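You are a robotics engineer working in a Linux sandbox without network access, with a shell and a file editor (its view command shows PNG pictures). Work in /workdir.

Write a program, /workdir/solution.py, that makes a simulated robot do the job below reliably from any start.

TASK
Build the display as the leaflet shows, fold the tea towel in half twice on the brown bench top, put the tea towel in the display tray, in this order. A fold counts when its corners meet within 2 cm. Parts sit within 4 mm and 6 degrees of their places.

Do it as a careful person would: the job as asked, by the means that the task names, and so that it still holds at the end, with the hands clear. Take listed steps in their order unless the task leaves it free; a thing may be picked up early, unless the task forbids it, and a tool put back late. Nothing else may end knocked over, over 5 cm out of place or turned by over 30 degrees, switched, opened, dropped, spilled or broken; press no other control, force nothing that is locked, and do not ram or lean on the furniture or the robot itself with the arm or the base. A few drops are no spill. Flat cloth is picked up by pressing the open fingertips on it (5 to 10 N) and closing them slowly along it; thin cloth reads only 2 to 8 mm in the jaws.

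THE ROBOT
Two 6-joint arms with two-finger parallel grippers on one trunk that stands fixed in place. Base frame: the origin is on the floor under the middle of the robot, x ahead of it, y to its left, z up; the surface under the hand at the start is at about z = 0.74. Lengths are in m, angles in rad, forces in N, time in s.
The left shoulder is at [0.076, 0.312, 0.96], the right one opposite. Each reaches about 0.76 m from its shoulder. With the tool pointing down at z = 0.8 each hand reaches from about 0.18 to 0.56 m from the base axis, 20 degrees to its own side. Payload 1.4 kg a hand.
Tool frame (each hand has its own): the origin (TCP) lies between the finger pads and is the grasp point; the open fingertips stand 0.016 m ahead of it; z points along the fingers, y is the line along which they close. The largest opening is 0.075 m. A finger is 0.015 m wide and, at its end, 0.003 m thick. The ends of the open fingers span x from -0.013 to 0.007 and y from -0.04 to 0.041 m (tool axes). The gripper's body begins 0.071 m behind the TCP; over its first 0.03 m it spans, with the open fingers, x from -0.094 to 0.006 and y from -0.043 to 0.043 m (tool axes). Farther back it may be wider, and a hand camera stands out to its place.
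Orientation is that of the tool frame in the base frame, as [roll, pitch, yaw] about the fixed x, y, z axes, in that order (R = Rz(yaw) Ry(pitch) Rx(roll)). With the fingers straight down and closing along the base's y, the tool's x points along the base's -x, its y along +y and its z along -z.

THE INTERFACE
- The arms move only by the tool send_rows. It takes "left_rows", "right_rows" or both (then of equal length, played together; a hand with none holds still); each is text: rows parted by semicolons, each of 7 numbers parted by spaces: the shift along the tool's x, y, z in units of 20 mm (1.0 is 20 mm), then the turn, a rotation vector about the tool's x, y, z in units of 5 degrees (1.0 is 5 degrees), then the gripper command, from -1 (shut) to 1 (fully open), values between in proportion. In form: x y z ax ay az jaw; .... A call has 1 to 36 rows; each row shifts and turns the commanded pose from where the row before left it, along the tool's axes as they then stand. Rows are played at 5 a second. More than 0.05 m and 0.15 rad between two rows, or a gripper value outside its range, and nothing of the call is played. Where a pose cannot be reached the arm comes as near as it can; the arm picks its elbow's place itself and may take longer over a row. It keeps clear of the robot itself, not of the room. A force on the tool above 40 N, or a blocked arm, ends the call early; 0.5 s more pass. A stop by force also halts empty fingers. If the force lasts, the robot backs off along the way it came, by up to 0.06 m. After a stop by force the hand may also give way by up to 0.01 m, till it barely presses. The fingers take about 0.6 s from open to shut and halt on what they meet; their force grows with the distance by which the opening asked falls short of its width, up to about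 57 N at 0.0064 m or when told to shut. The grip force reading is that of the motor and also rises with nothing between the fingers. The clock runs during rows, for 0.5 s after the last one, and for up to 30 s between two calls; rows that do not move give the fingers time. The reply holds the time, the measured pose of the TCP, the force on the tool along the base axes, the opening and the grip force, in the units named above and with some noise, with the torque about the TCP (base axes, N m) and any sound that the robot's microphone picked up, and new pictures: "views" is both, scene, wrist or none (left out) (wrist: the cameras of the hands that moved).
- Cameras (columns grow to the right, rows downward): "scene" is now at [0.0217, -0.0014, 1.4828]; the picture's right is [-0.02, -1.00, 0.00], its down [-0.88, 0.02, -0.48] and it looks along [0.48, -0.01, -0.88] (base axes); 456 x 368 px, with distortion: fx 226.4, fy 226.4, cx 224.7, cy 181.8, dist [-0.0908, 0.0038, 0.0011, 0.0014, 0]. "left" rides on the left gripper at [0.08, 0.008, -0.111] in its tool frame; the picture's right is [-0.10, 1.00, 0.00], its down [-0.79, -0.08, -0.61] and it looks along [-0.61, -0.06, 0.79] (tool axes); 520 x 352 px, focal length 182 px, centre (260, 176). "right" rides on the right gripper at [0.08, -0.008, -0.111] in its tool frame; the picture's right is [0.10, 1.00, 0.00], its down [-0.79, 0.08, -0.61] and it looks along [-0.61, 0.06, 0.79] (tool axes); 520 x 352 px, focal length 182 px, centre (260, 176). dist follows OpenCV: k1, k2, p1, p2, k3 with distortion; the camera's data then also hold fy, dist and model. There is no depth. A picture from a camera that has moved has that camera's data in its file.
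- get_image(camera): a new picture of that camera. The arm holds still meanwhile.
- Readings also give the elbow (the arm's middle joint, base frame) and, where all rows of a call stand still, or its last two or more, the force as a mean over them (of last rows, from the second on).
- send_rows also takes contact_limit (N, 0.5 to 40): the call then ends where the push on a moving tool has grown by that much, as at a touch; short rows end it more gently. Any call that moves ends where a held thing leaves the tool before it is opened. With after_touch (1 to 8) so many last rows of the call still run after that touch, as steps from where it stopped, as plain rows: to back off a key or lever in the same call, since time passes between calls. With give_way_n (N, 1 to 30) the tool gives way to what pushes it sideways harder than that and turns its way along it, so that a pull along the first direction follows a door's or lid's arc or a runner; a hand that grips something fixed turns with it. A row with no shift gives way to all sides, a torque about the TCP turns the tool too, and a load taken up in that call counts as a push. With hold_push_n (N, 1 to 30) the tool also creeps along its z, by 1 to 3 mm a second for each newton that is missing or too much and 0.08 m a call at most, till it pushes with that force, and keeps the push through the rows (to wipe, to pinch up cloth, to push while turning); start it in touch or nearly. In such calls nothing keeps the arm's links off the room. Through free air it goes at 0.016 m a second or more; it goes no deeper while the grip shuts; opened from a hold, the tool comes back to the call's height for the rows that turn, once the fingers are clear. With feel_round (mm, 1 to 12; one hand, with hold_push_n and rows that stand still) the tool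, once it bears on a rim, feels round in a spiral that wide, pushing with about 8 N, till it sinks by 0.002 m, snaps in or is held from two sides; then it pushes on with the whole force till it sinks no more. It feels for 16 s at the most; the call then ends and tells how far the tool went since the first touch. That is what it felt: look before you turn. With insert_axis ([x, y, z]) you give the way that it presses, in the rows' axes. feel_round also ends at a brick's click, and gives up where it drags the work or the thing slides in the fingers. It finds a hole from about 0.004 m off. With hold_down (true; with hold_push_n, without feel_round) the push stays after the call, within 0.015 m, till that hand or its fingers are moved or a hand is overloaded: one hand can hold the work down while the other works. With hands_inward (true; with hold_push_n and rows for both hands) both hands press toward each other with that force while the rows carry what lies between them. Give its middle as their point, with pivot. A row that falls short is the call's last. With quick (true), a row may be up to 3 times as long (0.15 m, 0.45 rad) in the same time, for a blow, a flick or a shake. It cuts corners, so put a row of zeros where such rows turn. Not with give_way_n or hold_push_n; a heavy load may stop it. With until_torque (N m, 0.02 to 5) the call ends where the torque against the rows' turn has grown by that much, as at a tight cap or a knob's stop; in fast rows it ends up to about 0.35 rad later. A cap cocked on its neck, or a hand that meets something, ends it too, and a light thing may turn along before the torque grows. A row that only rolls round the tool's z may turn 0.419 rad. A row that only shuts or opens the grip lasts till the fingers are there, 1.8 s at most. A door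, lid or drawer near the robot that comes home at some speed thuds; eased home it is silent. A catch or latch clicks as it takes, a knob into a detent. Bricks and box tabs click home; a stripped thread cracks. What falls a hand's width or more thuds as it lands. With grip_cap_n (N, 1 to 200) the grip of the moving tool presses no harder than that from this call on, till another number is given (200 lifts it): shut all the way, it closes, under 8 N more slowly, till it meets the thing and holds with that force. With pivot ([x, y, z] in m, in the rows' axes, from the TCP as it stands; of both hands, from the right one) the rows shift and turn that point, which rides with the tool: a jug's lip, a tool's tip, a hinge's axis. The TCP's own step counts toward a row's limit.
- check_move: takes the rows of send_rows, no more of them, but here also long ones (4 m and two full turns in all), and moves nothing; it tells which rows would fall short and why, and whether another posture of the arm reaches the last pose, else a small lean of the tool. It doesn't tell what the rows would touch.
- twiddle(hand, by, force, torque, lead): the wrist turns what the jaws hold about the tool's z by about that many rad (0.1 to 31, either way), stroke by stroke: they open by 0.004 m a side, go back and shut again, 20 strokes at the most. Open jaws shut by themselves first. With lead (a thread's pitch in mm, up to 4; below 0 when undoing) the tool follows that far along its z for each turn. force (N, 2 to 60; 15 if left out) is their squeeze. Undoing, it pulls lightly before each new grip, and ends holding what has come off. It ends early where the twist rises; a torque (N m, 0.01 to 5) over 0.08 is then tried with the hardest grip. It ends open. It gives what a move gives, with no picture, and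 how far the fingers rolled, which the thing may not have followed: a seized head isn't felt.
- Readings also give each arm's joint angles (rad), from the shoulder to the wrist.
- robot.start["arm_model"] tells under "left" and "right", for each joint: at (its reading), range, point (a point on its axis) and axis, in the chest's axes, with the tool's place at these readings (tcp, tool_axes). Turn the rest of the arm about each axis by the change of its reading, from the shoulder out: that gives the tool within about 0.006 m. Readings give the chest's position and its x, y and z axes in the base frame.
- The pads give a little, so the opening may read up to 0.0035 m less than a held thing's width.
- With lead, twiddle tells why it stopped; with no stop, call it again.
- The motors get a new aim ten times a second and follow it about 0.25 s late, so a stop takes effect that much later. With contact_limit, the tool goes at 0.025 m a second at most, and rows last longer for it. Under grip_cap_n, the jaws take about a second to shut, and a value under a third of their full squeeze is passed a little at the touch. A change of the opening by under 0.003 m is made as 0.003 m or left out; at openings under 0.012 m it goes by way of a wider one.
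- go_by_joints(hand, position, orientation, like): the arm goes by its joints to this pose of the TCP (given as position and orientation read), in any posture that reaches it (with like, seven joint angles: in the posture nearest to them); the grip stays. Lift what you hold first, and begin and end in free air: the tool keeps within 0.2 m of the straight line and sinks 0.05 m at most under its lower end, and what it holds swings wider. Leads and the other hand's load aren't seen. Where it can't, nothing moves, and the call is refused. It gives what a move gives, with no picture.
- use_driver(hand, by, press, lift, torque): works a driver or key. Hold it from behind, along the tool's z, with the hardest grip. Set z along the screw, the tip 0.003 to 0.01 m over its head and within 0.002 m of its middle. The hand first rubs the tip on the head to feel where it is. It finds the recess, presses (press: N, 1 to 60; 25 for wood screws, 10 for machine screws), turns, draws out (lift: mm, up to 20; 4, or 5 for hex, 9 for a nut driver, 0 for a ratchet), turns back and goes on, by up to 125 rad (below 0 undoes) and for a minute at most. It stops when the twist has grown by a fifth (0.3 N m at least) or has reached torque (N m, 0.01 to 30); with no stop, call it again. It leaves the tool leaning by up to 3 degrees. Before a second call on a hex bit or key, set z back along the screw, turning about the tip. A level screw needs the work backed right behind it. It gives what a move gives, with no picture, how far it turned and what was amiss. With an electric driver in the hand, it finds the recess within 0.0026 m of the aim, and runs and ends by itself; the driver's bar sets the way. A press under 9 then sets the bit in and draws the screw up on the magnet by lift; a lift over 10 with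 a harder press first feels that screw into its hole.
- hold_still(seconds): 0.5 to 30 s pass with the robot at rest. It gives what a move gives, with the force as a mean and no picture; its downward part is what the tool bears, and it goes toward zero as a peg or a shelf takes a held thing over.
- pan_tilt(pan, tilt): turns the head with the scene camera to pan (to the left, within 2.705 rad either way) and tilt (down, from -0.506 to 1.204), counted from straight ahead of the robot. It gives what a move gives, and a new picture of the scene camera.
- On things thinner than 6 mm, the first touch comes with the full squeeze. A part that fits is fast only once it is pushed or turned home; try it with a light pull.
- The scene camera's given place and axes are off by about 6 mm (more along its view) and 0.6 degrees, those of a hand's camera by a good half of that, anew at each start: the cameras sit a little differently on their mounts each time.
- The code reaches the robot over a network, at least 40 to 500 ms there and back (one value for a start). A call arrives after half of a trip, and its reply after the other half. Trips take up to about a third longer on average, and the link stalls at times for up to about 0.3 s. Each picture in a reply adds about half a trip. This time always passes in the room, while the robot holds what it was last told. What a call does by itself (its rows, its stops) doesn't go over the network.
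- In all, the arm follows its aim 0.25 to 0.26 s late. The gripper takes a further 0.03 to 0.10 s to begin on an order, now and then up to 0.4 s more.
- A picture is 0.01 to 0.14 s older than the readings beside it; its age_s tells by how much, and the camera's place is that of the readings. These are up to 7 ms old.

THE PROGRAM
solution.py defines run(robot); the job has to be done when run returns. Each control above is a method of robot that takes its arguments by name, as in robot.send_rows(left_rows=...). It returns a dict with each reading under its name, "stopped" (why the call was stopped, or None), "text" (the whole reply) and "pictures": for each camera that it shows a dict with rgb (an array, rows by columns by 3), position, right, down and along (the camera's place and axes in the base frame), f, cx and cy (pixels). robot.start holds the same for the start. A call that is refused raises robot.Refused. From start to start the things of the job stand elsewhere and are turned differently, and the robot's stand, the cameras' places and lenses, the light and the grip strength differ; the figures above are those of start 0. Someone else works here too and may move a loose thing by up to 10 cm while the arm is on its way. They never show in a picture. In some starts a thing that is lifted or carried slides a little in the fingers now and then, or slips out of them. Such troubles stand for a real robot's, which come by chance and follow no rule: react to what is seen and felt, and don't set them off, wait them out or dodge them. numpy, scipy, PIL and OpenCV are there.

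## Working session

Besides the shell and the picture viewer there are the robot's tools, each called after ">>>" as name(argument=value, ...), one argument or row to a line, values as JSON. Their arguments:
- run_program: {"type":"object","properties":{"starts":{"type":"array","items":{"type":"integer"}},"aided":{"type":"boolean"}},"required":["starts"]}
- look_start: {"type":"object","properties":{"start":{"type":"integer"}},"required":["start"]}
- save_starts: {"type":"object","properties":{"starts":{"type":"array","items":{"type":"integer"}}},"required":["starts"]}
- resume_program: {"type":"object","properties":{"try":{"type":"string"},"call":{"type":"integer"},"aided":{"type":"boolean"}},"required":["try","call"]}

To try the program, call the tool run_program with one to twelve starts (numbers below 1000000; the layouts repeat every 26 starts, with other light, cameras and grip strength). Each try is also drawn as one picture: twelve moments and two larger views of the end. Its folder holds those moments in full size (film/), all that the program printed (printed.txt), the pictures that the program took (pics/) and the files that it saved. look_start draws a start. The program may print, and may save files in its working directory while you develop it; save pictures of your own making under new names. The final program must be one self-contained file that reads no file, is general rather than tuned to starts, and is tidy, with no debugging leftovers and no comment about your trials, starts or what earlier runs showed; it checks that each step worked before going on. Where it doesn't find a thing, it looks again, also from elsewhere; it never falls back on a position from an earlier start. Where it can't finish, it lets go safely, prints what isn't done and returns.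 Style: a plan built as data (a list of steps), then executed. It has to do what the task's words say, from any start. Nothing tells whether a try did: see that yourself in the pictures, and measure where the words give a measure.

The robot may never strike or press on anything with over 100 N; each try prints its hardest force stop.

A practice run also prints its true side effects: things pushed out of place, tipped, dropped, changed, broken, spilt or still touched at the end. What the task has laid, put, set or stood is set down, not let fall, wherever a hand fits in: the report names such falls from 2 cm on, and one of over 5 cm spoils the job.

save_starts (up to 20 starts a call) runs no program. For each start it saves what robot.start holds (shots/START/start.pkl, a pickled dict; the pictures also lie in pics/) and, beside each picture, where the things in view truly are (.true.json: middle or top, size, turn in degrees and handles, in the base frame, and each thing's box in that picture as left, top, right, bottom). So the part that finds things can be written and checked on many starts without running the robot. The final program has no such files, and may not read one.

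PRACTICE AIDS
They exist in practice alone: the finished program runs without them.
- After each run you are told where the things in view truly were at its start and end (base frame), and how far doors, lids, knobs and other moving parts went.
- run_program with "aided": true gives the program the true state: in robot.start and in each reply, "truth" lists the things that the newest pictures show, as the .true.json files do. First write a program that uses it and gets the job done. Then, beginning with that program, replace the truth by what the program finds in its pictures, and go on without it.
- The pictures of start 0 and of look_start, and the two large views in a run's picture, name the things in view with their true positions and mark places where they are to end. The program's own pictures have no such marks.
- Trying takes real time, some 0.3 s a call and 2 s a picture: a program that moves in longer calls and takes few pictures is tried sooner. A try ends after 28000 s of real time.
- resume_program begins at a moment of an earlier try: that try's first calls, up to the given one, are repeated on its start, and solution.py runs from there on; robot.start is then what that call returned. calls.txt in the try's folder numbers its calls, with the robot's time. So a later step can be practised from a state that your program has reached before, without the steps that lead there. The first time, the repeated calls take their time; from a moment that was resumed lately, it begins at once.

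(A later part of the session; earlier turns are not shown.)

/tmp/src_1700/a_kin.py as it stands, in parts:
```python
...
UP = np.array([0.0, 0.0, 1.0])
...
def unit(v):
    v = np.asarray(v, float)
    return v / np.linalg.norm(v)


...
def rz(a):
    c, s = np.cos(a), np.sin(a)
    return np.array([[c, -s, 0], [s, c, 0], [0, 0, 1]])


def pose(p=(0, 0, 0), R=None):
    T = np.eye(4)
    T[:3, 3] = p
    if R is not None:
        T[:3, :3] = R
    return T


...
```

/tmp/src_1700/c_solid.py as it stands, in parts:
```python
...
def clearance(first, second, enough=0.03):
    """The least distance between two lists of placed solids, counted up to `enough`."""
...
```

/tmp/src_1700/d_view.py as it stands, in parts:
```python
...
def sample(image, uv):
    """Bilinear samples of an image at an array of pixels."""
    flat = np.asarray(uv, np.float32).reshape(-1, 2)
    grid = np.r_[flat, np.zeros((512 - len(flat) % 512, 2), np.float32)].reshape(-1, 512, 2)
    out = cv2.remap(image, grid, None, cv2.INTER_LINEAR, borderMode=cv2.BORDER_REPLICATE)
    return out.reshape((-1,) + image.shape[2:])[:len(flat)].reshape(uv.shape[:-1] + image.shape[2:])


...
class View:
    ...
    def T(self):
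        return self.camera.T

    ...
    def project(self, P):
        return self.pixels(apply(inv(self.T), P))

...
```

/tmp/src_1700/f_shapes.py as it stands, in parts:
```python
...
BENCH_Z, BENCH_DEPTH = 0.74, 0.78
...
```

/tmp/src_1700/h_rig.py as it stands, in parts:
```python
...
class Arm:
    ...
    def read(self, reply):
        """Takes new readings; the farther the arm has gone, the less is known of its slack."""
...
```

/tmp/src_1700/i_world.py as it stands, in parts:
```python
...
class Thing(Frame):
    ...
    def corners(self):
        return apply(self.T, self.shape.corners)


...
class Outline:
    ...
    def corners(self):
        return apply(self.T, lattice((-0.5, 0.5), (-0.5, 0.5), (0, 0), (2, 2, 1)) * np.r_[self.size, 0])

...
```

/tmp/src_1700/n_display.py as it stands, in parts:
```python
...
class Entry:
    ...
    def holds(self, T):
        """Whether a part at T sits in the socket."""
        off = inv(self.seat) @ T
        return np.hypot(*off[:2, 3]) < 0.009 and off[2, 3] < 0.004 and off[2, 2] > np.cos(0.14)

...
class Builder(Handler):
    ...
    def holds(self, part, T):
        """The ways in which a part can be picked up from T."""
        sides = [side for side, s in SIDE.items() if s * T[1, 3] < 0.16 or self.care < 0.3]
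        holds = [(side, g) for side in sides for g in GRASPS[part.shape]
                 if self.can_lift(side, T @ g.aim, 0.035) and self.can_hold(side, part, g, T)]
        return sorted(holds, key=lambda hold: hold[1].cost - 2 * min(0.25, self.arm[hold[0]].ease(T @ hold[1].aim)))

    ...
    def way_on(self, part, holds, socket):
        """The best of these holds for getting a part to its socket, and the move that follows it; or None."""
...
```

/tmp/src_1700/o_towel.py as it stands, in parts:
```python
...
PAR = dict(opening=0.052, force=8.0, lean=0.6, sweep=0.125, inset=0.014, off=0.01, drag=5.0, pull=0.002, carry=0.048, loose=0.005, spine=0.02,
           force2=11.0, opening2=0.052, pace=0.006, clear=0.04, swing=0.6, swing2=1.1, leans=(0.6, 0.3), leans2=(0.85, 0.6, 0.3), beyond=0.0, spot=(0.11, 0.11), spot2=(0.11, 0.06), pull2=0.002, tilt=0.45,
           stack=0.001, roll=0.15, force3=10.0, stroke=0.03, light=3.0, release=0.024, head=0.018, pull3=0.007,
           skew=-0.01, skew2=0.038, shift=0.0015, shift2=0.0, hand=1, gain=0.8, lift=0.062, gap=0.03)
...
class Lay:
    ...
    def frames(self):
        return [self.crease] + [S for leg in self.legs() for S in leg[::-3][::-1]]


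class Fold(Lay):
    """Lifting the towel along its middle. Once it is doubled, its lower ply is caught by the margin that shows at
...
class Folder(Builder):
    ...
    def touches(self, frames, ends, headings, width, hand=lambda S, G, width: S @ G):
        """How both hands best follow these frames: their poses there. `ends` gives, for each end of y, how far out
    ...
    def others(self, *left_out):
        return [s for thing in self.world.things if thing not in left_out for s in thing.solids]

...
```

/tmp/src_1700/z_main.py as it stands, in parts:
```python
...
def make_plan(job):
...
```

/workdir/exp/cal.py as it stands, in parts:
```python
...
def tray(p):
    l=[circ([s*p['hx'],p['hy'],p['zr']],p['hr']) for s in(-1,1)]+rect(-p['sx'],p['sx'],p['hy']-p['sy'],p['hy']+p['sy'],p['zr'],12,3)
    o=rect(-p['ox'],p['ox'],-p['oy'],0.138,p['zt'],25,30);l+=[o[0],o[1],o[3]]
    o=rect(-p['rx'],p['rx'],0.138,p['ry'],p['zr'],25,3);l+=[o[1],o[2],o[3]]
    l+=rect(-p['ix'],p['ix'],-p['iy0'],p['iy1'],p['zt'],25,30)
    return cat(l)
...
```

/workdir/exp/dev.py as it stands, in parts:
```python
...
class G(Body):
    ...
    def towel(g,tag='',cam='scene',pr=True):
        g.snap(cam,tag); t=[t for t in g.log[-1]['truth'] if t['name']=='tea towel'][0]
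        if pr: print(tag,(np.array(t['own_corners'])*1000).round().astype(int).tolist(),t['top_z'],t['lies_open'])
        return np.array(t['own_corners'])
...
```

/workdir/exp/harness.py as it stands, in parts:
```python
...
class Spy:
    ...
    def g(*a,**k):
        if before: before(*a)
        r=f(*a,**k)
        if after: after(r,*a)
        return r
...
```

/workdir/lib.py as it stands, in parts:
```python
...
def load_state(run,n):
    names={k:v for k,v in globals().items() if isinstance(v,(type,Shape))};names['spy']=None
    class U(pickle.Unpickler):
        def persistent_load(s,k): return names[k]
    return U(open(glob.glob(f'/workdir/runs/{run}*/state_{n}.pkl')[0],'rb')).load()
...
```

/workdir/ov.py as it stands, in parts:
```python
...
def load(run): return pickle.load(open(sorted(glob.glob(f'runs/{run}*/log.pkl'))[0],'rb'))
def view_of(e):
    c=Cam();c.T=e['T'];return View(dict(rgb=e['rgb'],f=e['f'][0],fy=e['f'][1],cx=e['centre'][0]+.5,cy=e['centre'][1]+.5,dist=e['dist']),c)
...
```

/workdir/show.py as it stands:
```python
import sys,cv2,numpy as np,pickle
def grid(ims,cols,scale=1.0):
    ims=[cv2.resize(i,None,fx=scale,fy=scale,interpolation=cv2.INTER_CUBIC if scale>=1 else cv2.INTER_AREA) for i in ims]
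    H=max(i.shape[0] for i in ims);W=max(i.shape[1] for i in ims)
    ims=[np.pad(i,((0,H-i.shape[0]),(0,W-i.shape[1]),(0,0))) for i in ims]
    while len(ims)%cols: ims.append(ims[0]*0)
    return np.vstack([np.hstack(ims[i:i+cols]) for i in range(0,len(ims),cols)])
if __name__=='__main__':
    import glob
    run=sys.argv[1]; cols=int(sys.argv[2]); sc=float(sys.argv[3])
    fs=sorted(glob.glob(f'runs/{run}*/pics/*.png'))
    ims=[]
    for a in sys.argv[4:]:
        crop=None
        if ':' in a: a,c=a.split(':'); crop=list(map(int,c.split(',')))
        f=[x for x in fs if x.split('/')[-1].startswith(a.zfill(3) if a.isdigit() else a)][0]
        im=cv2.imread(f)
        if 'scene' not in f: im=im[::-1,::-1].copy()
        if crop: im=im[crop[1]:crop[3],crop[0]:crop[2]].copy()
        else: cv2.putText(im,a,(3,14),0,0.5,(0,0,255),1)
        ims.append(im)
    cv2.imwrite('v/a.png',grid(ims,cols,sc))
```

```bash
cd /workdir; for d in runs/051_*/; do echo $d $(grep -hE " (F1|F2|S) W" $d/printed.txt | sed -E 's/.* (F1|F2|S) W/| \1 W/; s/ False| True//' | tr '\n' ' '); done; ls runs/051_start287 | head -50 | tr '\n' ' '; cat lib.py | head -60; cat ov.py
```

```text
runs/051_start260/ | F1 W6 3,0 -3,1 t17 0.52 | F2 W17 -15,-8 -2,3 -9,-8 4,3 t44 0.26 0321 | S W24 -13,-19 -9,-8 -1,-4 3,6 t48 0.25
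runs/051_start263/ | F1 W5 2,0 2,0 t17 0.54
runs/051_start265/ | F1 W8 3,-3 -5,-3 t16 0.52 | F2 W32 -6,-1 -24,0 25,-2 7,-1 t30 0.27 0321 | S W36 -9,-8 -7,0 14,-32 16,-23 t51 0.25
runs/051_start268/ | F1 W6 2,-1 -1,0 t18 0.51 | F2 W11 -7,-1 -8,-2 0,-1 -1,-2 t29 0.27 0321 | S W18 -2,-3 9,-2 6,5 17,6 t38 0.24
runs/051_start272/ | F1 W7 7,1 4,3 t15 0.52 | F2 W10 -8,-3 -1,-3 -4,-3 3,-3 t23 0.28 0321 | S W23 -1,-5 -2,-8 -4,-13 -5,-17 t34 0.28
runs/051_start279/ | F1 W6 4,1 -4,1 t17 0.52 | F2 W15 -12,-3 -1,7 -7,-9 4,1 t31 0.27 0321 | S W19 -15,-11 -11,1 -3,-15 1,-2 t37 0.27
runs/051_start287/ | F1 W7 6,3 -1,4 t17 0.53 | F2 W19 -11,-1 -1,9 -7,-15 3,-4 t49 0.26 0321 | S W20 -1,-3 -6,5 -1,-18 -6,-10 t43 0.26
runs/051_start292/
runs/051_start296/ | F1 W12 1,1 -5,-4 t19 0.53 | F2 W22 -12,0 -5,12 1,-12 8,0 t41 0.27 0321 | S W16 0,5 1,8 4,-4 5,-1 t48 0.25
runs/051_start300/
runs/051_start308/ | F1 W6 3,-1 -2,-1 t18 0.53
runs/051_start311/ | F1 W8 5,3 -5,4 t17 0.53 | F2 W18 -15,3 -1,12 -9,-9 5,0 t36 0.27 0321 | S W17 -12,2 -5,12 -5,-10 2,0 t50 0.25
calls.txt film film.png log.pkl pics printed.txt solution.py state_0.pkl state_103.pkl state_131.pkl state_132.pkl state_145.pkl state_16.pkl state_162.pkl state_180.pkl state_205.pkl state_206.pkl state_219.pkl state_237.pkl state_258.pkl state_26.pkl state_27.pkl state_284.pkl state_285.pkl state_300.pkl state_313.pkl state_328.pkl state_353.pkl state_354.pkl state_366.pkl state_379.pkl state_406.pkl state_407.pkl state_428.pkl state_442.pkl state_456.pkl state_46.pkl state_47.pkl state_499.pkl state_5.pkl state_513.pkl state_558.pkl state_572.pkl state_576.pkl state_59.pkl state_599.pkl state_6.pkl state_635.pkl state_639.pkl state_69.pkl import glob,pickle,json,sys
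for _f in sorted(glob.glob('/workdir/src/*.py')): exec(compile(open(_f).read(),_f,'exec'))
from show import grid
np.set_printoptions(precision=3,suppress=True,linewidth=180)
def wire(v,solids,scale=2,flip=True,col=(0,255,0)):
    im=cv2.resize(v.rgb[:,:,::-1].astype(np.uint8),None,fx=scale,fy=scale,interpolation=cv2.INTER_CUBIC)
    for s,T in solids:
        P=apply(inv(v.T)@T,s.skin);P=P[P[:,2]>0.01]
        if len(P)<3: continue
        uv=np.clip((v.pixels(P)+0.5)*scale-0.5,-5000,5000)
        cv2.polylines(im,[cv2.convexHull(np.rint(uv).astype(np.int32))],True,col,1)
    return im[::-1,::-1].copy() if flip else im
def load_state(run,n):
    names={k:v for k,v in globals().items() if isinstance(v,(type,Shape))};names['spy']=None
    class U(pickle.Unpickler):
        def persistent_load(s,k): return names[k]
    return U(open(glob.glob(f'/workdir/runs/{run}*/state_{n}.pkl')[0],'rb')).load()
def who(job,side,q,ignore=()):
    arm=job.arm[side];o=job.arm[OTHER[side]];mine=arm.solids(q,arm.width);held=[s for t in job.held(side) for s in placed(t.shape.solids,arm.tool_at(q)@t.local)]
    groups={t.name:t.solids for t in job.world.things if t not in job.held(side) and t not in ignore};groups.update(bench=BENCH,beam=BEAM,other=o.solids(o.q,o.width))
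    out={k:round(clearance(mine[:-1]+held,g),4) for k,g in groups.items()};out['self']=round(clearance(mine[:-3]+held,mine[-1:]),4)
    return {k:float(v) for k,v in out.items() if v<0.03}
"""ov.py RUN cols scale n[:x0,y0,x1,y1]...  (n = call number, or a-b range); no n: list notes. RAW=1: no overlay"""
from lib import *
import os
SH={'leaflet':LEAFLET,'tray':TRAY,'post block':BLOCK,'sign':SIGN,'label':LABEL,'hoop':HOOP,'first post':POST,'second post':POST}
class Cam: pass
def load(run): return pickle.load(open(sorted(glob.glob(f'runs/{run}*/log.pkl'))[0],'rb'))
def view_of(e):
    c=Cam();c.T=e['T'];return View(dict(rgb=e['rgb'],f=e['f'][0],fy=e['f'][1],cx=e['centre'][0]+.5,cy=e['centre'][1]+.5,dist=e['dist']),c)
def draw(e,scale,crop=None):
    v=view_of(e);im=cv2.resize(e['rgb'][:,:,::-1],None,fx=scale,fy=scale,interpolation=cv2.INTER_CUBIC)
    if not os.environ.get('RAW'):
        for name,T in e['things'].items():
            P,_=SH[name].outline(apply(inv(T),v.T[:3,3]));uv=v.project(apply(T,P))
            for p in np.rint((uv[v.shows(uv)]+.5)*scale-.5).astype(int): cv2.circle(im,tuple(map(int,p)),int(scale>1.9),(0,255,0),-1)
        for pts in (e.get('extra') or []):
            uv=v.project(np.atleast_2d(pts))
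            for p in np.rint((uv[v.shows(uv)]+.5)*scale-.5).astype(int): cv2.circle(im,tuple(map(int,p)),1,(0,0,255),-1)
    if e['cam']!='scene': im=im[::-1,::-1]
    if crop: x0,y0,x1,y1=[int(c*scale) for c in crop];im=im[y0:y1,x0:x1]
    im=im.copy();cv2.putText(im,'%d %s'%(e['n'],e['cam']),(3,12),0,0.45,(0,0,255),1);return im
if __name__=='__main__':
    if len(sys.argv)<=3:
        lo,hi=map(int,sys.argv[2].split('-')) if len(sys.argv)>2 else (0,9999)
        for e in load(sys.argv[1]):
            if lo<=e['n']<=hi: print(e['n'],e['cam'][0],'; '.join(str(x if isinstance(x,str) else x[:2]) for x in e['notes']))
        sys.exit()
    ims=[]
    for run in sys.argv[1].split(','):
        L=load(run)
        for a in sys.argv[4:]:
            a,*c=a.split(':');crop=list(map(int,c[0].split(','))) if c else None
            if a.startswith('L'): sel=L[-int(a[1:]):][:1]
            else: lo,hi=(list(map(int,a.split('-')))*2)[:2];sel=[e for e in L if lo<=e['n']<=hi]
            ims+=[draw(e,float(sys.argv[3]),crop) for e in sel]
    cv2.imwrite('v/a.png',grid(ims,int(sys.argv[2]),1))
```

```bash
cd /workdir; ls runs/051_start265/film | tr '\n' ' '; python3 -c "
from PIL import Image
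import glob
for f in sorted(glob.glob('runs/051_start265/film/*'))[-3:]: print(f,Image.open(f).size)
"; python3 - <<'E'
import pickle,glob
from lib import *
L=pickle.load(open('runs/051_start265/log.pkl','rb'))
for t in L[-1]['truth']:
    if t['name'] in('tea towel','display tray','little woven hoop'): print(t)
E
cat t66.py
```

```text
00_0s.png 01_100s.png 02_218s.png 03_455s.png 04_622s.png 05_727s.png 06_892s.png 07_958s.png 08_1068s.png 09_1185s.png 10_1262s.png 11_1270s.png runs/051_start265/film/09_1185s.png (640, 400)
runs/051_start265/film/10_1262s.png (640, 400)
runs/051_start265/film/11_1270s.png (640, 400)
{'name': 'display tray', 'centre': [0.335, 0.0, 0.754], 'size': [0.235, 0.324, 0.028], 'yaw': 178.0, 'tilt': 0, 'foot_top_z': [0.74, 0.768]}
{'name': 'little woven hoop', 'centre': [0.329, -0.15, 0.912], 'size': [0.062, 0.012, 0.088], 'yaw': -172.0, 'tilt': 0, 'foot_top_z': [0.868, 0.956]}
{'name': 'tea towel', 'centre': [0.33, 0.011, 0.752], 'corners': [[0.401, -0.108, 0.747], [0.398, 0.122, 0.759], [0.256, 0.104, 0.752], [0.245, -0.09, 0.748]], 'top_z': 0.791, 'own_corners': [[0.392, -0.116, 0.746], [0.378, -0.084, 0.757], [0.385, -0.084, 0.749], [0.401, -0.108, 0.747]], 'lies_open': 0.25}
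{'name': 'display tray', 'top': [0.336, 0.012, 0.745], 'size': [0.223, 0.288], 'yaw': 178.0}
from ov import *
# usage: t66.py RUN starts fold tags cam scale crop
run,starts,fold,tags,cam,scale=sys.argv[1:7];crop=list(map(int,sys.argv[7].split(','))) if len(sys.argv)>7 else None
os.environ['RAW']='1';ims=[];tags=tags.split(',')
for s in starts.split(','):
    L=load(run+'_start'+s);row=[]
    for tag in tags:
        if tag=='scene':
            last=[e['n'] for e in L if any(not isinstance(x,str) and x[0]==int(fold) for x in e['notes'])][-1]
            e=[e for e in L if e['cam']=='scene' and e['n']>last][0]
            im=draw(e,float(scale)*2,(140,110,320,290));im=cv2.resize(im,(row[0].shape[1],row[0].shape[0]));row.append(im);continue
        c=[e for e in L if e['cam'][0]==cam and any(not isinstance(x,str) and x[0]==int(fold) and str(x[1])==tag for x in e['notes'])]
        row.append(draw(c[-1],float(scale),crop) if c else row[-1]*0)
    cv2.putText(row[0],s,(3,30),0,0.6,(0,0,255),2);ims+=row
cv2.imwrite('v/a.png',grid(ims,len(tags),1))
```

```bash
cd /workdir; cat > t90.py <<'E'
from ov import *
# last scene pictures: t90.py RUN starts which(-1 = last) 
os.environ['RAW']='1';ims=[]
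for s in sys.argv[2].split(','):
    L=load(sys.argv[1]+'_start'+s);e=[e for e in L if e['cam']=='scene'][-1];v=view_of(e)
    t=[t for t in e['truth'] if t['name']=='tea towel'][0]
    c=np.array(t['centre']);g=np.stack(np.meshgrid(np.linspace(.2,-.2,400),np.linspace(.13,-.13,260)),-1)[...,::-1]
    P=np.concatenate([g+c[:2],np.full(g.shape[:2]+(1,),0.752)],-1)
    im=np.ascontiguousarray(sample(v.rgb,v.project(P))[...,::-1].astype(np.uint8))
    for k,p in enumerate(t['own_corners']): cv2.putText(im,str(k),(int(200-(p[1]-c[1])*1000)-4,int(130-(p[0]-c[0])*1000)+4),0,.4,(0,0,255),1)
    cv2.putText(im,s,(3,14),0,.5,(0,0,255),1);ims.append(im)
cv2.imwrite('v/a.png',grid(ims,3,1))
E
python3 t90.py 051 260,265,268,272,287,296
```

```text
(no output)
```

View /workdir/v/a.png

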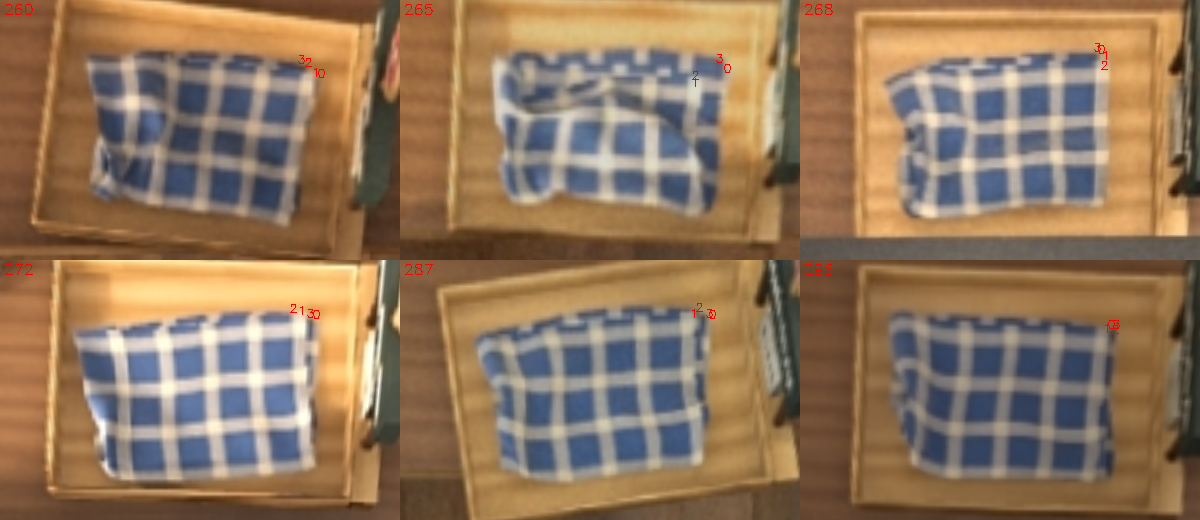

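```bash
cd /workdir; cat t79.py; cat > t91.py <<'E'
from ov import *
import re
# corner offsets at each scene picture from F1 on, in the frame of c2/c3 side: prints when they change
for d in sorted(glob.glob('runs/%s_start*'%sys.argv[1])):
    try: L=pickle.load(open(d+'/log.pkl','rb'))
    except: continue
    steps={int(a):int(b) for a,b in re.findall(r'(\d+):(\d+) ',open(d+'/printed.txt').read())}
    out=[]
    for k in map(int,sys.argv[2].split(',')):
        if k not in steps: continue
        e=[e for e in L if e['n']>steps[k] and e['cam']=='scene' and any(t['name']=='tea towel' for t in e['truth'] or [])]
        if not e: continue
        t=[t for t in e[0]['truth'] if t['name']=='tea towel'][0];C=np.array(t['own_corners'])*1000
        if k<=15:
            u=unit((C[0]+C[3]-C[1]-C[2])*(1,1,0));v=np.cross(UP,u);mid=np.array(t['centre'])*1000-C.mean(0);v*=np.sign(v@mid)
            f=lambda a,b,s:'%d,%d'%(s*(C[a]-C[b])@u,(C[a]-C[b])@v)
            out.append('%d: %s %s'%(k,f(0,3,1),f(1,2,-1)))
        else:
            m=(C[2]+C[3])/2;out.append('%d: '%k+' '.join('%d,%d'%tuple((C[j]-m)[:2]) for j in (0,3,1))+' z%d'%np.ptp(C[:,2]))
    if out: print(d[-3:],' | '.join('%-24s'%o for o in out))
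E
python3 t91.py 051 14,15,16,17,19
```

```text
from ov import *
import glob
run=sys.argv[1];rows={}
for d in sorted(glob.glob('runs/%s_start*'%run)):
    s=d.split('start')[1];L=load(run+'_start'+s)
    for e in L:
        tags=[x for x in e['notes'] if not isinstance(x,str) and x[0]==1]
        t=[t for t in e['truth'] or [] if t['name']=='tea towel']
        if tags and e['cam']=='left' and t:
            F=tags[0][2] if str(tags[0][1])[0] in 'dsk' else tags[0][3]
            rows.setdefault(tags[0][1],[]).append(apply(inv(F),np.array(t[0]['own_corners']))*1000)
for tag,R in rows.items():
    R=np.array(R);m=lambda X:np.median(X,0).round().astype(int).tolist()
    print(tag,len(R),'c',*m(R),'| 03',m(R[:,0]-R[:,3]),'12',m(R[:,1]-R[:,2]),'32',m(R[:,3]-R[:,2]))
260 14: 0,-2 1,2             | 15: 0,-2 1,1             | 16: -13,-7 2,2 -4,2 z10  | 17: -12,-7 2,2 -7,-1 z10 | 19: -12,-16 1,3 -11,-11 z9
263 14: 0,-1 0,-1            | 15: 1,0 0,-1            
265 14: 3,-2 -2,5            | 15: 3,-1 -3,2            | 16: -2,-2 3,0 -27,0 z11  | 17: -2,-3 3,-1 -27,0 z10 | 19: -1,-20 8,-12 -15,12 z11
268 14: 0,-2 0,0             | 15: 2,0 0,0              | 16: -7,-2 0,-1 -7,-1 z10 | 17: -7,0 0,-1 -6,1 z10   | 19: 6,0 8,3 0,-5 z8     
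272 14: 0,-7 2,-4            | 15: -1,-6 1,-5           | 16: -6,-5 1,-2 -2,-2 z9  | 17: -7,-3 0,-2 -3,-1 z9  | 19: -3,-14 -2,-8 0,0 z10
279 14: -1,-4 1,4            | 15: 0,-3 0,1             | 16: -10,-3 2,0 -3,6 z10  | 17: -10,-5 2,0 -4,5 z10  | 19: -14,-13 0,-1 -11,2 z10
287 14: -3,-5 3,1            | 15: -2,-5 3,0            | 16: -9,-3 1,-2 -2,12 z10 | 17: -10,-5 1,-3 -4,13 z10 | 19: -4,-8 -3,-5 -3,10 z10
296 14: 0,-1 -3,5            | 15: 0,0 -3,6             | 16: -8,0 4,0 -9,12 z15   | 17: -9,2 4,-1 -6,14 z16  | 19: 2,4 2,0 -1,8 z15    
308 14: 1,-2 0,2             | 15: 1,0 0,0             
311 14: -4,-4 3,5            | 15: -2,-2 3,3            | 16: -12,3 2,0 -3,13 z11  | 17: -13,0 2,0 -8,10 z11  | 19: -11,2 1,0 -6,12 z11 
```

```bash
cd /workdir; cat runs/051_start263/printed.txt | tail -8 | cut -c1-200; cat > t92.py <<'E'
from lib import *
import time,re
for s in sys.argv[1].split(','):
    txt=open(glob.glob('runs/051_start%s/printed.txt'%s)[0]).read();n=int(re.findall(r'15:(\d+)',txt)[0])
    job,step=load_state('051_start'+s,n);w=job.world;towel=w.towel
    print(s,'front %.3f'%w.front,'leaflet',w.leaflet.corners[:,0].min().round(3),w.leaflet.T[:2,3],'towel',towel.T[:2,3],towel.size)
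    job.care=0.4
    for lean,swing in ((0.85,1.1),(0.6,1.1),(0.3,1.1),(0.6,0.85),(0.3,0.85),(0.6,0.6),(0.3,0.6)):
        PAR['swing2']=swing;row=[];t0=time.time()
        for x in np.arange(0.27,0.44,0.03):
            r=''
            for sweep in (0.125,0.095,0.065,0.035):
                lay=Fold(towel,pose([x,0,BENCH_Z],rz(np.pi)),lean,sweep,1)
                g=clearance(lay.ground,job.others())>0.008
                r+=('Y' if g else 'y') if job.touches(lay.frames(),lay.ends,[lay.heading],lay.opening,lay.hand) else ('-' if g else '.')
            row.append(r)
        print(lean,swing,*row,'%.1fs'%(time.time()-t0))
E
python3 t92.py 263,308,260
```

```text
7:220 8:279 9:346   D p 61,152,47 /3 | p -59,153,47 /3 | s 0,156,107 0/3 | l 1,150,23 0/0 | h 1,159,158 -2/3
10:405 11:429 12:443 13:457  a -12 -5 s4,-4/4,-5 s6,-6/6,-8 s8,-8/10,-10 w 2.2 2.8 L0.3 s65  502 F1 W5 2,0 2,0 t17 0.54
14:502 15:516 Trouble when trying to fold the towel again: no way to fold the towel
Trouble when trying to fold the towel again: no way to fold the towel
Trouble when trying to fold the towel again: no way to fold the towel
Trouble when trying to fold the towel again: no way to fold the towel
Trouble when trying to fold the towel again: no way to fold the towel
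calls 544 sim 1276s real 1729s
263 front 0.188 leaflet 0.571 [0.689 0.007] towel [0.355 0.   ] [0.327 0.234]
0.85 1.1 ---- .--- ..-- ...- .yyy ..yy 3.7s
0.6 1.1 ---- .--- ..-- ...- .yyy ..yy 4.0s
0.3 1.1 ---- .--- ..-- ...- .yyy ..yy 6.2s
0.6 0.85 ---- .--- yyYY yyyY .yyy ..yy 4.8s
0.3 0.85 ---- .--- yyYY yyyY .yyy ..yy 6.7s
0.6 0.6 ---- yYYY yyYY yyyY .yyy ..yy 2.8s
0.3 0.6 YYYY yYYY yyYY yyyY .yyy ..yy 3.7s
308 front 0.188 leaflet 0.591 [ 0.703 -0.025] towel [0.38 0.  ] [0.326 0.234]
0.85 1.1 ---- ---- .--- ..-- .yyY ..yy 6.0s
0.6 1.1 ---- ---- .--- ..-- .yyY ..yy 6.8s
0.3 1.1 ---- ---- .--- ..-- .yyY ..yy 7.4s
0.6 0.85 ---- ---- yYYY yyYY .yyY ..yy 3.7s
0.3 0.85 ---- ---- yYYY yyYY .yyY ..yy 7.3s
0.6 0.6 ---- YYYY yYYY yyYY .yyY ..yy 4.1s
0.3 0.6 YYYY YYYY yYYY yyYY .yyY ..yy 3.3s
260 front 0.240 leaflet 0.804 [0.904 0.035] towel [0.43 0.  ] [0.326 0.233]
0.85 1.1 ---- ---- ---- ---- YYYY YYYY 5.0s
0.6 1.1 ---- ---- ---- ---- YYYY YYYY 5.9s
0.3 1.1 ---- ---- ---- ---- YYYY YYYY 5.8s
0.6 0.85 ---- ---- YYYY YYYY YYYY YYYY 4.1s
0.3 0.85 ---- ---- YYYY YYYY YYYY YYYY 5.1s
0.6 0.6 ---- YYYY YYYY YYYY YYYY YYYY 2.5s
0.3 0.6 YYYY YYYY YYYY YYYY YYYY YYYY 2.2s
```

```bash
cd /workdir; for s in 292 300; do cut -c1-250 runs/051_start$s/printed.txt | uniq; ls runs/051_start$s | grep state | sort -t_ -k2 -n | tail -4 | tr '\n' ' '; done; python3 ov.py 051_start292 340-420 | tail -12 | cut -c1-220;  python3 ov.py 051_start300 40-120 | tail -9 | cut -c1-220
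```

```text
4:26 5:48 6:113 7:169 8:228 9:292 Trouble when trying to fit the hoop: no way to get the hoop to its place
Trouble when trying to fit the hoop: no way to get the hoop to its place
calls 352 sim 761s real 764s
state_292.pkl state_293.pkl state_305.pkl state_322.pkl 4:26 5:49 Trouble when trying to fit the label: no way to get the label to its place
Trouble when trying to fit the label: no way to get the label to its place
calls 73 sim 150s real 205s
state_26.pkl state_27.pkl state_49.pkl state_50.pkl 340 r tray True q0.92 s0.78 n52|q0.94 s0.76 n49 u14 [  4 -25   0] yaw 1 tilt 0/0; sign False q0.47 s0.50 n115|q0.51 s0.55 n122 u14 [  8 -22   1] yaw 1 tilt 6/9
341 l tray True q0.56 s0.75 n63|q0.45 s1.00 n77 u10 [ -2 -25   0] yaw 1 tilt 0/0; sign True q0.64 s1.45 n125|q0.63 s1.45 n126 u62 [  2 -10   0] yaw -1 tilt 7/9; label True q0.89 s1.16 n44|q0.93 s1.19 n41 u29 [-4 -9 -1] y
345 s leaflet True q0.96 s1.47 n71|q0.96 s1.47 n71 u1 ; post block True q0.91 s1.34 n138|q0.91 s1.34 n138 u0 ; sign True q0.86 s1.33 n146|q0.86 s1.33 n146 u32 [-1 -4  0] yaw -0 tilt 3/4; label True q0.88 s1.39 n57|q0.88 
347 s leaflet True q0.96 s1.46 n71|q0.96 s1.46 n71 u0 ; post block True q0.90 s1.33 n138|q0.90 s1.33 n138 u0 [-3 -1  0] yaw 0 tilt 0/0; sign True q0.88 s1.32 n146|q0.88 s1.33 n146 u1 [-1 -4  0] yaw 0 tilt 4/4; label True
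349 s leaflet True q0.96 s1.46 n71|q0.96 s1.46 n71 u0 ; post block True q0.90 s1.33 n138|q0.90 s1.33 n138 u0 [-3 -1  0] yaw 0 tilt 0/0; sign True q0.89 s1.32 n146|q0.89 s1.32 n146 u0 [-2 -4  0] yaw 0 tilt 4/4; label True
351 s leaflet True q0.96 s1.47 n71|q0.96 s1.47 n71 u0 ; post block True q0.91 s1.34 n138|q0.91 s1.34 n138 u0 [-3 -1  0] yaw 0 tilt 0/0; sign True q0.88 s1.34 n148|q0.89 s1.32 n147 u0 [-2 -4  0] yaw 0 tilt 4/4; label True
49 s tray True q0.76 s1.57 n206|q0.76 s1.57 n206 u13 [1 0 0] yaw -0 tilt 0/0
50 s label True q0.85 s1.52 n59|q0.85 s1.52 n60 u0 [3 1 0] yaw -1 tilt 0/0
52 l label True q0.87 s0.67 n74|q0.86 s0.67 n74 u4 [3 1 0] yaw -1 tilt 0/0
54 l label True q0.89 s0.74 n74|q0.88 s0.74 n74 u4 [2 1 0] yaw -1 tilt 0/0
64 l label True q0.91 s0.73 n62|q0.92 s0.73 n62 u8 [3 0 2] yaw -1 tilt 7/1
66 s leaflet True q0.76 s1.31 n103|q0.77 s1.30 n103 u0 ; tray True q0.72 s1.45 n304|q0.72 s1.44 n304 u0 [ 1 -1  0] yaw -0 tilt 0/0; post block True q0.72 s1.08 n118|q0.73 s1.08 n119 u0 [1 1 0] yaw -0 tilt 0/0; sign True 
68 s leaflet True q0.75 s1.32 n103|q0.75 s1.30 n103 u0 ; tray True q0.71 s1.44 n304|q0.71 s1.44 n304 u0 [ 1 -1  0] yaw -0 tilt 0/0; post block True q0.70 s1.06 n119|q0.71 s1.04 n119 u0 [2 1 0] yaw -0 tilt 0/0; sign True 
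70 s leaflet True q0.75 s1.29 n103|q0.78 s1.28 n103 u0 ; tray True q0.71 s1.44 n304|q0.72 s1.44 n304 u0 [ 1 -1  0] yaw -0 tilt 0/0; post block True q0.73 s1.08 n119|q0.72 s1.07 n119 u0 [2 2 0] yaw -0 tilt 0/0; sign True 
72 s leaflet True q0.76 s1.31 n103|q0.79 s1.30 n103 u0 ; tray True q0.71 s1.45 n304|q0.72 s1.44 n304 u0 [ 1 -1  0] yaw -0 tilt 0/0; post block True q0.69 s1.08 n119|q0.69 s1.07 n119 u0 [2 2 0] yaw -0 tilt 0/0; sign True 
```

```bash
cd /workdir; python3 ov.py 051_start292 290-341 | cut -c1-330; grep -n "" runs/051_start292/texts.txt | sed -n 320,342p | cut -c1-50 | awk '{print $2,$3}' | tr '\n' ' '
```

```text
290 r tray True q0.85 s1.25 n119|q0.86 s1.27 n121 u5 [-6 -2  0] yaw 0 tilt 0/0; sign True q0.98 s1.52 n137|q0.97 s1.52 n138 u37 [-5 -3  0] yaw 0 tilt 8/3
291 l tray True q0.89 s1.34 n72|q0.94 s1.33 n78 u1 [-6 -3  0] yaw 0 tilt 0/0; label True q0.96 s1.06 n53|q0.96 s1.06 n53 u0 [-5 -2  0] yaw 0 tilt 0/0; first post True q1.00 s1.14 n20|q1.00 s1.14 n20 u2 [-4  0  0] yaw 86 tilt 0/3; second post True q1.00 s1.52 n32|q1.00 s1.52 n32 u2 [-4  0  1] yaw -79 tilt 1/3; sign True q0.95 s1.
292 s sign True q0.79 s1.13 n123|q0.79 s1.14 n121 u4 [-4 -2  1] yaw 0 tilt 7/3
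293 s post block True q0.63 s0.95 n58|q0.62 s0.95 n58 u1 ; hoop False q0.26 s0.30 n42|q0.27 s0.30 n41 u1 
296 l post block True q0.96 s1.06 n81|q0.95 s1.06 n81 u6 [-2 -1  0] yaw 0 tilt 0/0
298 l post block True q0.91 s0.95 n74|q0.92 s0.95 n74 u1 [-2 -1  0] yaw 0 tilt 0/0
305 l 
307 l 
309 r 
311 r 
322 r 
323 s 
326 r 
327 r tray True q0.77 s0.78 n48|q0.80 s0.87 n51 u3 [-4 -2  0] yaw 0 tilt 0/0; sign True q0.87 s1.11 n92|q0.49 s1.01 n90 u11 [-3 -2  1] yaw 0 tilt 7/3
329 l tray True q0.82 s1.29 n164|q0.81 s1.30 n163 u3 [-4 -2  0] yaw 0 tilt 0/0; sign True q0.91 s1.43 n147|q0.91 s1.44 n147 u2 [-3 -2  1] yaw 0 tilt 7/3; label True q0.96 s1.40 n57|q0.96 s1.40 n57 u0 [-3 -2  0] yaw 0 tilt 0/0; first post True q1.00 s1.62 n30|q0.97 s1.62 n29 u5 [-3  0  0] yaw 86 tilt 0/3; second post True q0.97 s
331 l sign True q0.70 s1.43 n139|q0.86 s1.46 n138 u2 [-3 -2  1] yaw 0 tilt 7/3; label True q0.95 s1.15 n44|q0.95 s1.15 n44 u0 [-3 -2  0] yaw 0 tilt 0/0; first post True q1.00 s1.32 n23|q0.96 s1.29 n24 u0 [-3  0  0] yaw 86 tilt 0/3; second post True q1.00 s1.51 n26|q1.00 s1.51 n26 u5 [-3 -1  0] yaw -79 tilt 0/3; hoop True q0.90 s
332 r tray True q0.77 s0.78 n49|q0.59 s0.82 n49 u1 [-4 -2  0] yaw 0 tilt 0/0; sign True q0.88 s1.13 n93|q0.88 s1.12 n93 u3 [-3 -2  1] yaw 0 tilt 6/3
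340 r tray True q0.92 s0.78 n52|q0.94 s0.76 n49 u14 [  4 -25   0] yaw 1 tilt 0/0; sign False q0.47 s0.50 n115|q0.51 s0.55 n122 u14 [  8 -22   1] yaw 1 tilt 6/9
341 l tray True q0.56 s0.75 n63|q0.45 s1.00 n77 u10 [ -2 -25   0] yaw 1 tilt 0/0; sign True q0.64 s1.45 n125|q0.63 s1.45 n126 u62 [  2 -10   0] yaw -1 tilt 7/9; label True q0.89 s1.16 n44|q0.93 s1.19 n41 u29 [-4 -9 -1] yaw -0 tilt 3/0; first post True q0.56 s1.24 n27|q0.86 s1.20 n29 u1 [-2 -9 -1] yaw 86 tilt 0/5; second post Tru
send_rows time_s: send_rows time_s: get_image taken get_image taken send_rows time_s: send_rows time_s: get_image taken get_image taken send_rows time_s: get_image taken send_rows time_s: get_image taken get_image taken send_rows time_s: send_rows time_s: send_rows time_s: send_rows time_s: send_rows time_s: send_rows time_s: send_rows time_s: get_image taken get_image taken send_rows time_s: 
```

```bash
cd /workdir; python3 - <<'E'
from ov import *
L=load('051_start292')
for e in L:
    if e['n']>=280:
        print(e['n'],e['cam'][0],[(t['name'][-5:],t['centre'],t['yaw'],t['tilt']) for t in e['truth'] if 'centre' in t and t['name'] in('display tray','dark green sign','little woven hoop')],{h:T[:3,3].round(3).tolist() for h,(T,w) in e['tools'].items()}) if e['n']in(291,293,323,325,330,333,334,335,336,337,338,339,340,341,345) else 0
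E
```

```text
291 l [(' tray', [0.345, -0.554, 0.754], -2.0, 0), (' sign', [0.35, -0.409, 0.861], -2.0, 3), (' hoop', [0.488, 0.257, 0.788], -72.0, 0)] {'left': [0.271, -0.267, 0.934], 'right': [0.343, -0.414, 0.931]}
293 s [(' tray', [0.345, -0.554, 0.754], -2.0, 0), (' sign', [0.35, -0.409, 0.861], -2.0, 3)] {'left': [0.272, -0.267, 0.934], 'right': [0.344, -0.414, 0.931]}
323 s [(' tray', [0.345, -0.554, 0.754], -2.0, 0), (' sign', [0.35, -0.409, 0.861], -2.0, 3), (' hoop', [0.339, 0.002, 0.919], -87.0, 8)] {'left': [0.328, 0.086, 0.961], 'right': [0.337, -0.022, 0.945]}
340 r [(' tray', [0.345, -0.554, 0.754], -2.0, 0), (' sign', [0.344, -0.412, 0.861], -2.0, 9), (' hoop', [0.344, -0.419, 0.912], 178.0, 8)] {'left': [0.339, -0.324, 0.952], 'right': [0.317, -0.425, 0.939]}
341 l [(' tray', [0.345, -0.554, 0.754], -2.0, 0), (' sign', [0.344, -0.412, 0.861], -2.0, 9), (' hoop', [0.344, -0.419, 0.912], 178.0, 8)] {'left': [0.34, -0.326, 0.952], 'right': [0.313, -0.421, 0.94]}
345 s [(' tray', [0.345, -0.554, 0.754], -2.0, 0), (' sign', [0.345, -0.41, 0.861], -2.0, 4), (' hoop', [0.344, -0.42, 0.944], 178.0, 7)] {'left': [0.362, 0.559, 1.109], 'right': [0.313, -0.424, 0.973]}
```

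```bash
cd /workdir; for d in runs/051_*/; do grep -ho " D .*" $d/printed.txt | sed "s/^/${d: -4:3}/"; done; python3 - <<'E'
from lib import *
job,step=load_state('051_start300',50);w=job.world
part=w.label;socket=make_plan(job)[5][3]
print('front',w.front,'tray',w.tray.T[:2,3],'towel near',w.towel.corners[:,0].min(),part.T[:3,3])
for job.care in (1,0.5,.15):
    h=job.holds(part,part.T);way=job.way_on(part,h,socket)
    print(job.care,len(h),way and (way[0],way[1].cost,way[1].T[:3,2],way[1].T[:3,3],way[2][0].__name__,way[2][-1][:3,3]))
    if way: break
E
cat src/e_belief.py | sed -n 1,125p
```

```text
260 D p 58,148,47 /3 | p -62,148,47 /3 | s -2,144,107 0/3 | l -2,150,23 1/0 | h -1,141,158 -1/3
260 D s -0,150,107 0/0 | l -0,151,23 0/0 | h -0,149,158 -2/0
263 D p 61,152,47 /3 | p -59,153,47 /3 | s 0,156,107 0/3 | l 1,150,23 0/0 | h 1,159,158 -2/3
265 D p 60,148,47 /3 | p -60,148,47 /3 | s 0,144,107 0/3 | l -1,150,23 1/0 | h 1,139,158 10/6
265 D s 1,150,107 0/0 | l -0,151,23 0/0 | h 1,150,158 10/0
268 D p 57,153,47 /4 | p -63,152,47 /4 | s -5,156,107 0/4 | l -0,150,23 0/0 | h -6,161,158 -1/4
268 D p -59,151,47 /0 | s 1,151,107 0/0 | l -0,150,23 0/0 | h 1,151,158 -2/0
272 D p 59,150,47 /0 | p -61,150,47 /0 | s -1,151,107 0/0 | l 0,150,23 0/0 | h -1,151,158 1/0
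272 D s 1,151,107 0/0 | l 1,151,23 0/0 | h 1,151,158 0/0
279 D p 59,150,47 /0 | p -61,149,47 /0 | s -1,149,107 0/0 | l -1,150,23 0/0 | h -1,149,158 -6/0
279 D p -60,150,47 /0 | s 0,149,107 0/0 | l -1,150,23 -1/0 | h 0,149,158 -7/0
287 D p 60,148,47 /3 | p -60,148,47 /3 | s -0,144,107 0/3 | l -0,150,23 0/0 | h -1,141,158 1/3
287 D p 61,147,47 /3 | p -60,148,47 /3 | s 1,143,107 0/3 | l -0,150,23 0/0 | h 1,140,158 1/3
296 D p 59,152,47 /3 | p -61,151,47 /3 | s -1,156,107 0/3 | l -1,150,23 1/0 | h -1,159,158 0/3
296 D s -1,151,107 0/0 | l -1,150,23 0/0 | h -1,152,158 0/0
308 D p 61,147,47 /3 | p -59,148,47 /3 | s 1,144,107 0/3 | l 1,149,23 0/0 | h -1,141,158 1/3
311 D p 61,151,47 /3 | p -60,152,47 /3 | s -0,155,107 0/3 | l 1,149,23 -1/0 | h 0,158,158 -3/3
311 D p 60,153,47 /3 | p -60,152,47 /3 | s -1,156,107 0/3 | l -1,150,23 0/0 | h -1,159,158 -3/3
front 0.23537688442211047 tray [ 0.37  -0.479] towel near 0.2759584590724038 [0.654 0.367 0.74 ]
1 1 ('left', np.float64(2.2983208868337472), array([ 0.   , -0.866, -0.5  ]), array([0.   , 0.01 , 0.035]), 'set_down', array([0.33 , 0.   , 0.741]))


def step(d):
    """The pose of a small shift and turn."""
    return pose(d[:3], rot(d[3:]))


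def twist_map(T):
    """Turns a small shift and turn in a frame's own axes into a twist in the base frame."""
    R = T[:3, :3]
    return np.block([[R, np.cross(T[:3, 3], R.T).T], [np.zeros((3, 3)), R]])


def spread(mm, degrees):
    """A covariance from standard deviations along and about the three axes."""
    return np.diag(np.r_[np.ones(3) * mm / 1000, np.ones(3) * np.radians(degrees)] ** 2)


class Frame:
    """A pose that hangs on a parent frame and is known up to six small errors."""

    def __init__(self, belief, parent, local, doubt):
        self.belief, self.parent, self.local = belief, parent, local
        self.slot = belief.enrol(self)
        belief.forget(self, doubt)

    @property
    def T(self):
        return self.parent.T @ self.local if self.parent else self.local

    def twist(self):
        J = self.parent.twist() if self.parent else np.zeros((6, len(self.belief.cov)))
        J[:, self.slot] += twist_map(self.T)
        return J

    def nudge(self, d):
        self.local = self.local @ step(d)

    def reset(self, parent, T, doubt):
        self.parent, self.local = parent, inv(parent.T) @ T if parent else T
        self.belief.forget(self, doubt)


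class Joints(Frame):
    """The tool's frame as the joints give it; its six errors are their offsets."""

    def __init__(self, belief, side, q):
        self.side, self.q = side, q
        base = Frame(belief, None, pose(), spread(15, 0.05))
        super().__init__(belief, base, np.zeros(6), np.diag(np.radians([0.25, 1, 1.7, 3, 1.2, 2.5]) ** 2))
        belief.assume(np.linalg.solve(twist_map(self.T), self.twist())[:3], 0.003)

    @property
    def T(self):
        return self.parent.T @ fk(self.side, self.q + self.local)

    def twist(self):
        J, back = self.parent.twist(), inv(self.T)
        for k in range(6):
            D = self.parent.T @ fk(self.side, self.q + self.local + np.eye(6)[k] * 1e-6) @ back
            J[:, self.slot.start + k] = np.r_[D[:3, 3], D[2, 1], D[0, 2], D[1, 0]] / 1e-6
        return J

    def nudge(self, d):
        self.local = self.local + d


def edge_errors(view, C, points, uv, normals):
    """How far model points miss their measured edges, and how that changes with the model's pose."""
    P = apply(C, points)
    here = view.pixels(P)
    slide = np.stack([((view.pixels(P + C[:3, k] * 1e-5) - here) * normals).sum(1) / 1e-5 for k in range(3)], 1)
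    return ((uv - here) * normals).sum(1), np.c_[slide, np.cross(points, slide)]


class Belief:
    """One Gaussian over the errors of all frames: arms, cameras and things."""

    def __init__(self):
        self.frames, self.cov = [], np.zeros((0, 0))

    def enrol(self, frame):
        self.frames.append(frame)
        self.cov = np.pad(self.cov, (0, 6))
        return slice(len(self.cov) - 6, len(self.cov))

    def forget(self, frame, doubt, keep=0.0):
        """Keeps only a share of what is known about a frame's own error, and adds doubt."""
        self.cov[frame.slot] *= keep
        self.cov[:, frame.slot] *= keep
        self.cov[frame.slot, frame.slot] += doubt

    def assume(self, A, sigma):
        """Takes it that the errors, weighed by the rows of A, cancel to within sigma."""
        PA = self.cov @ A.T
        self.cov = self.cov - PA @ np.linalg.solve(A @ PA + np.eye(len(A)) * sigma ** 2, PA.T)

    def lever(self, frame, other):
        """How the errors move a frame against another one, in its own axes."""
        return np.linalg.solve(twist_map(frame.T), frame.twist() - other.twist())

    def between(self, frame, other):
        A = self.lever(frame, other)
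        return A @ self.cov @ A.T

    def fuse(self, view, frame, match, limit=np.inf):
        """Takes measured edges in, unless they surprise by more than the limit."""
        before = [f.local for f in self.frames]
        prior, x = np.linalg.inv(self.cov), np.zeros(len(self.cov))
        for _ in range(4):
            r, G = edge_errors(view, inv(view.T) @ frame.T, match.points, match.uv, match.normals)
            A, W = self.lever(frame, view.camera), match.weights[:, None]
            H = prior + A.T @ (G.T @ (G * W)) @ A
            dx = np.linalg.solve(H, A.T @ ((G * W).T @ r) - prior @ x)
            x += dx
            for f in self.frames:
                f.nudge(dx[f.slot])
        self.surprise = x @ prior @ x
        if not self.surprise < limit:
            for f, local in zip(self.frames, before):
                f.local = local
            return False
        cov = np.linalg.inv(H)
        self.cov = (cov + cov.T) / 2
        return True
```

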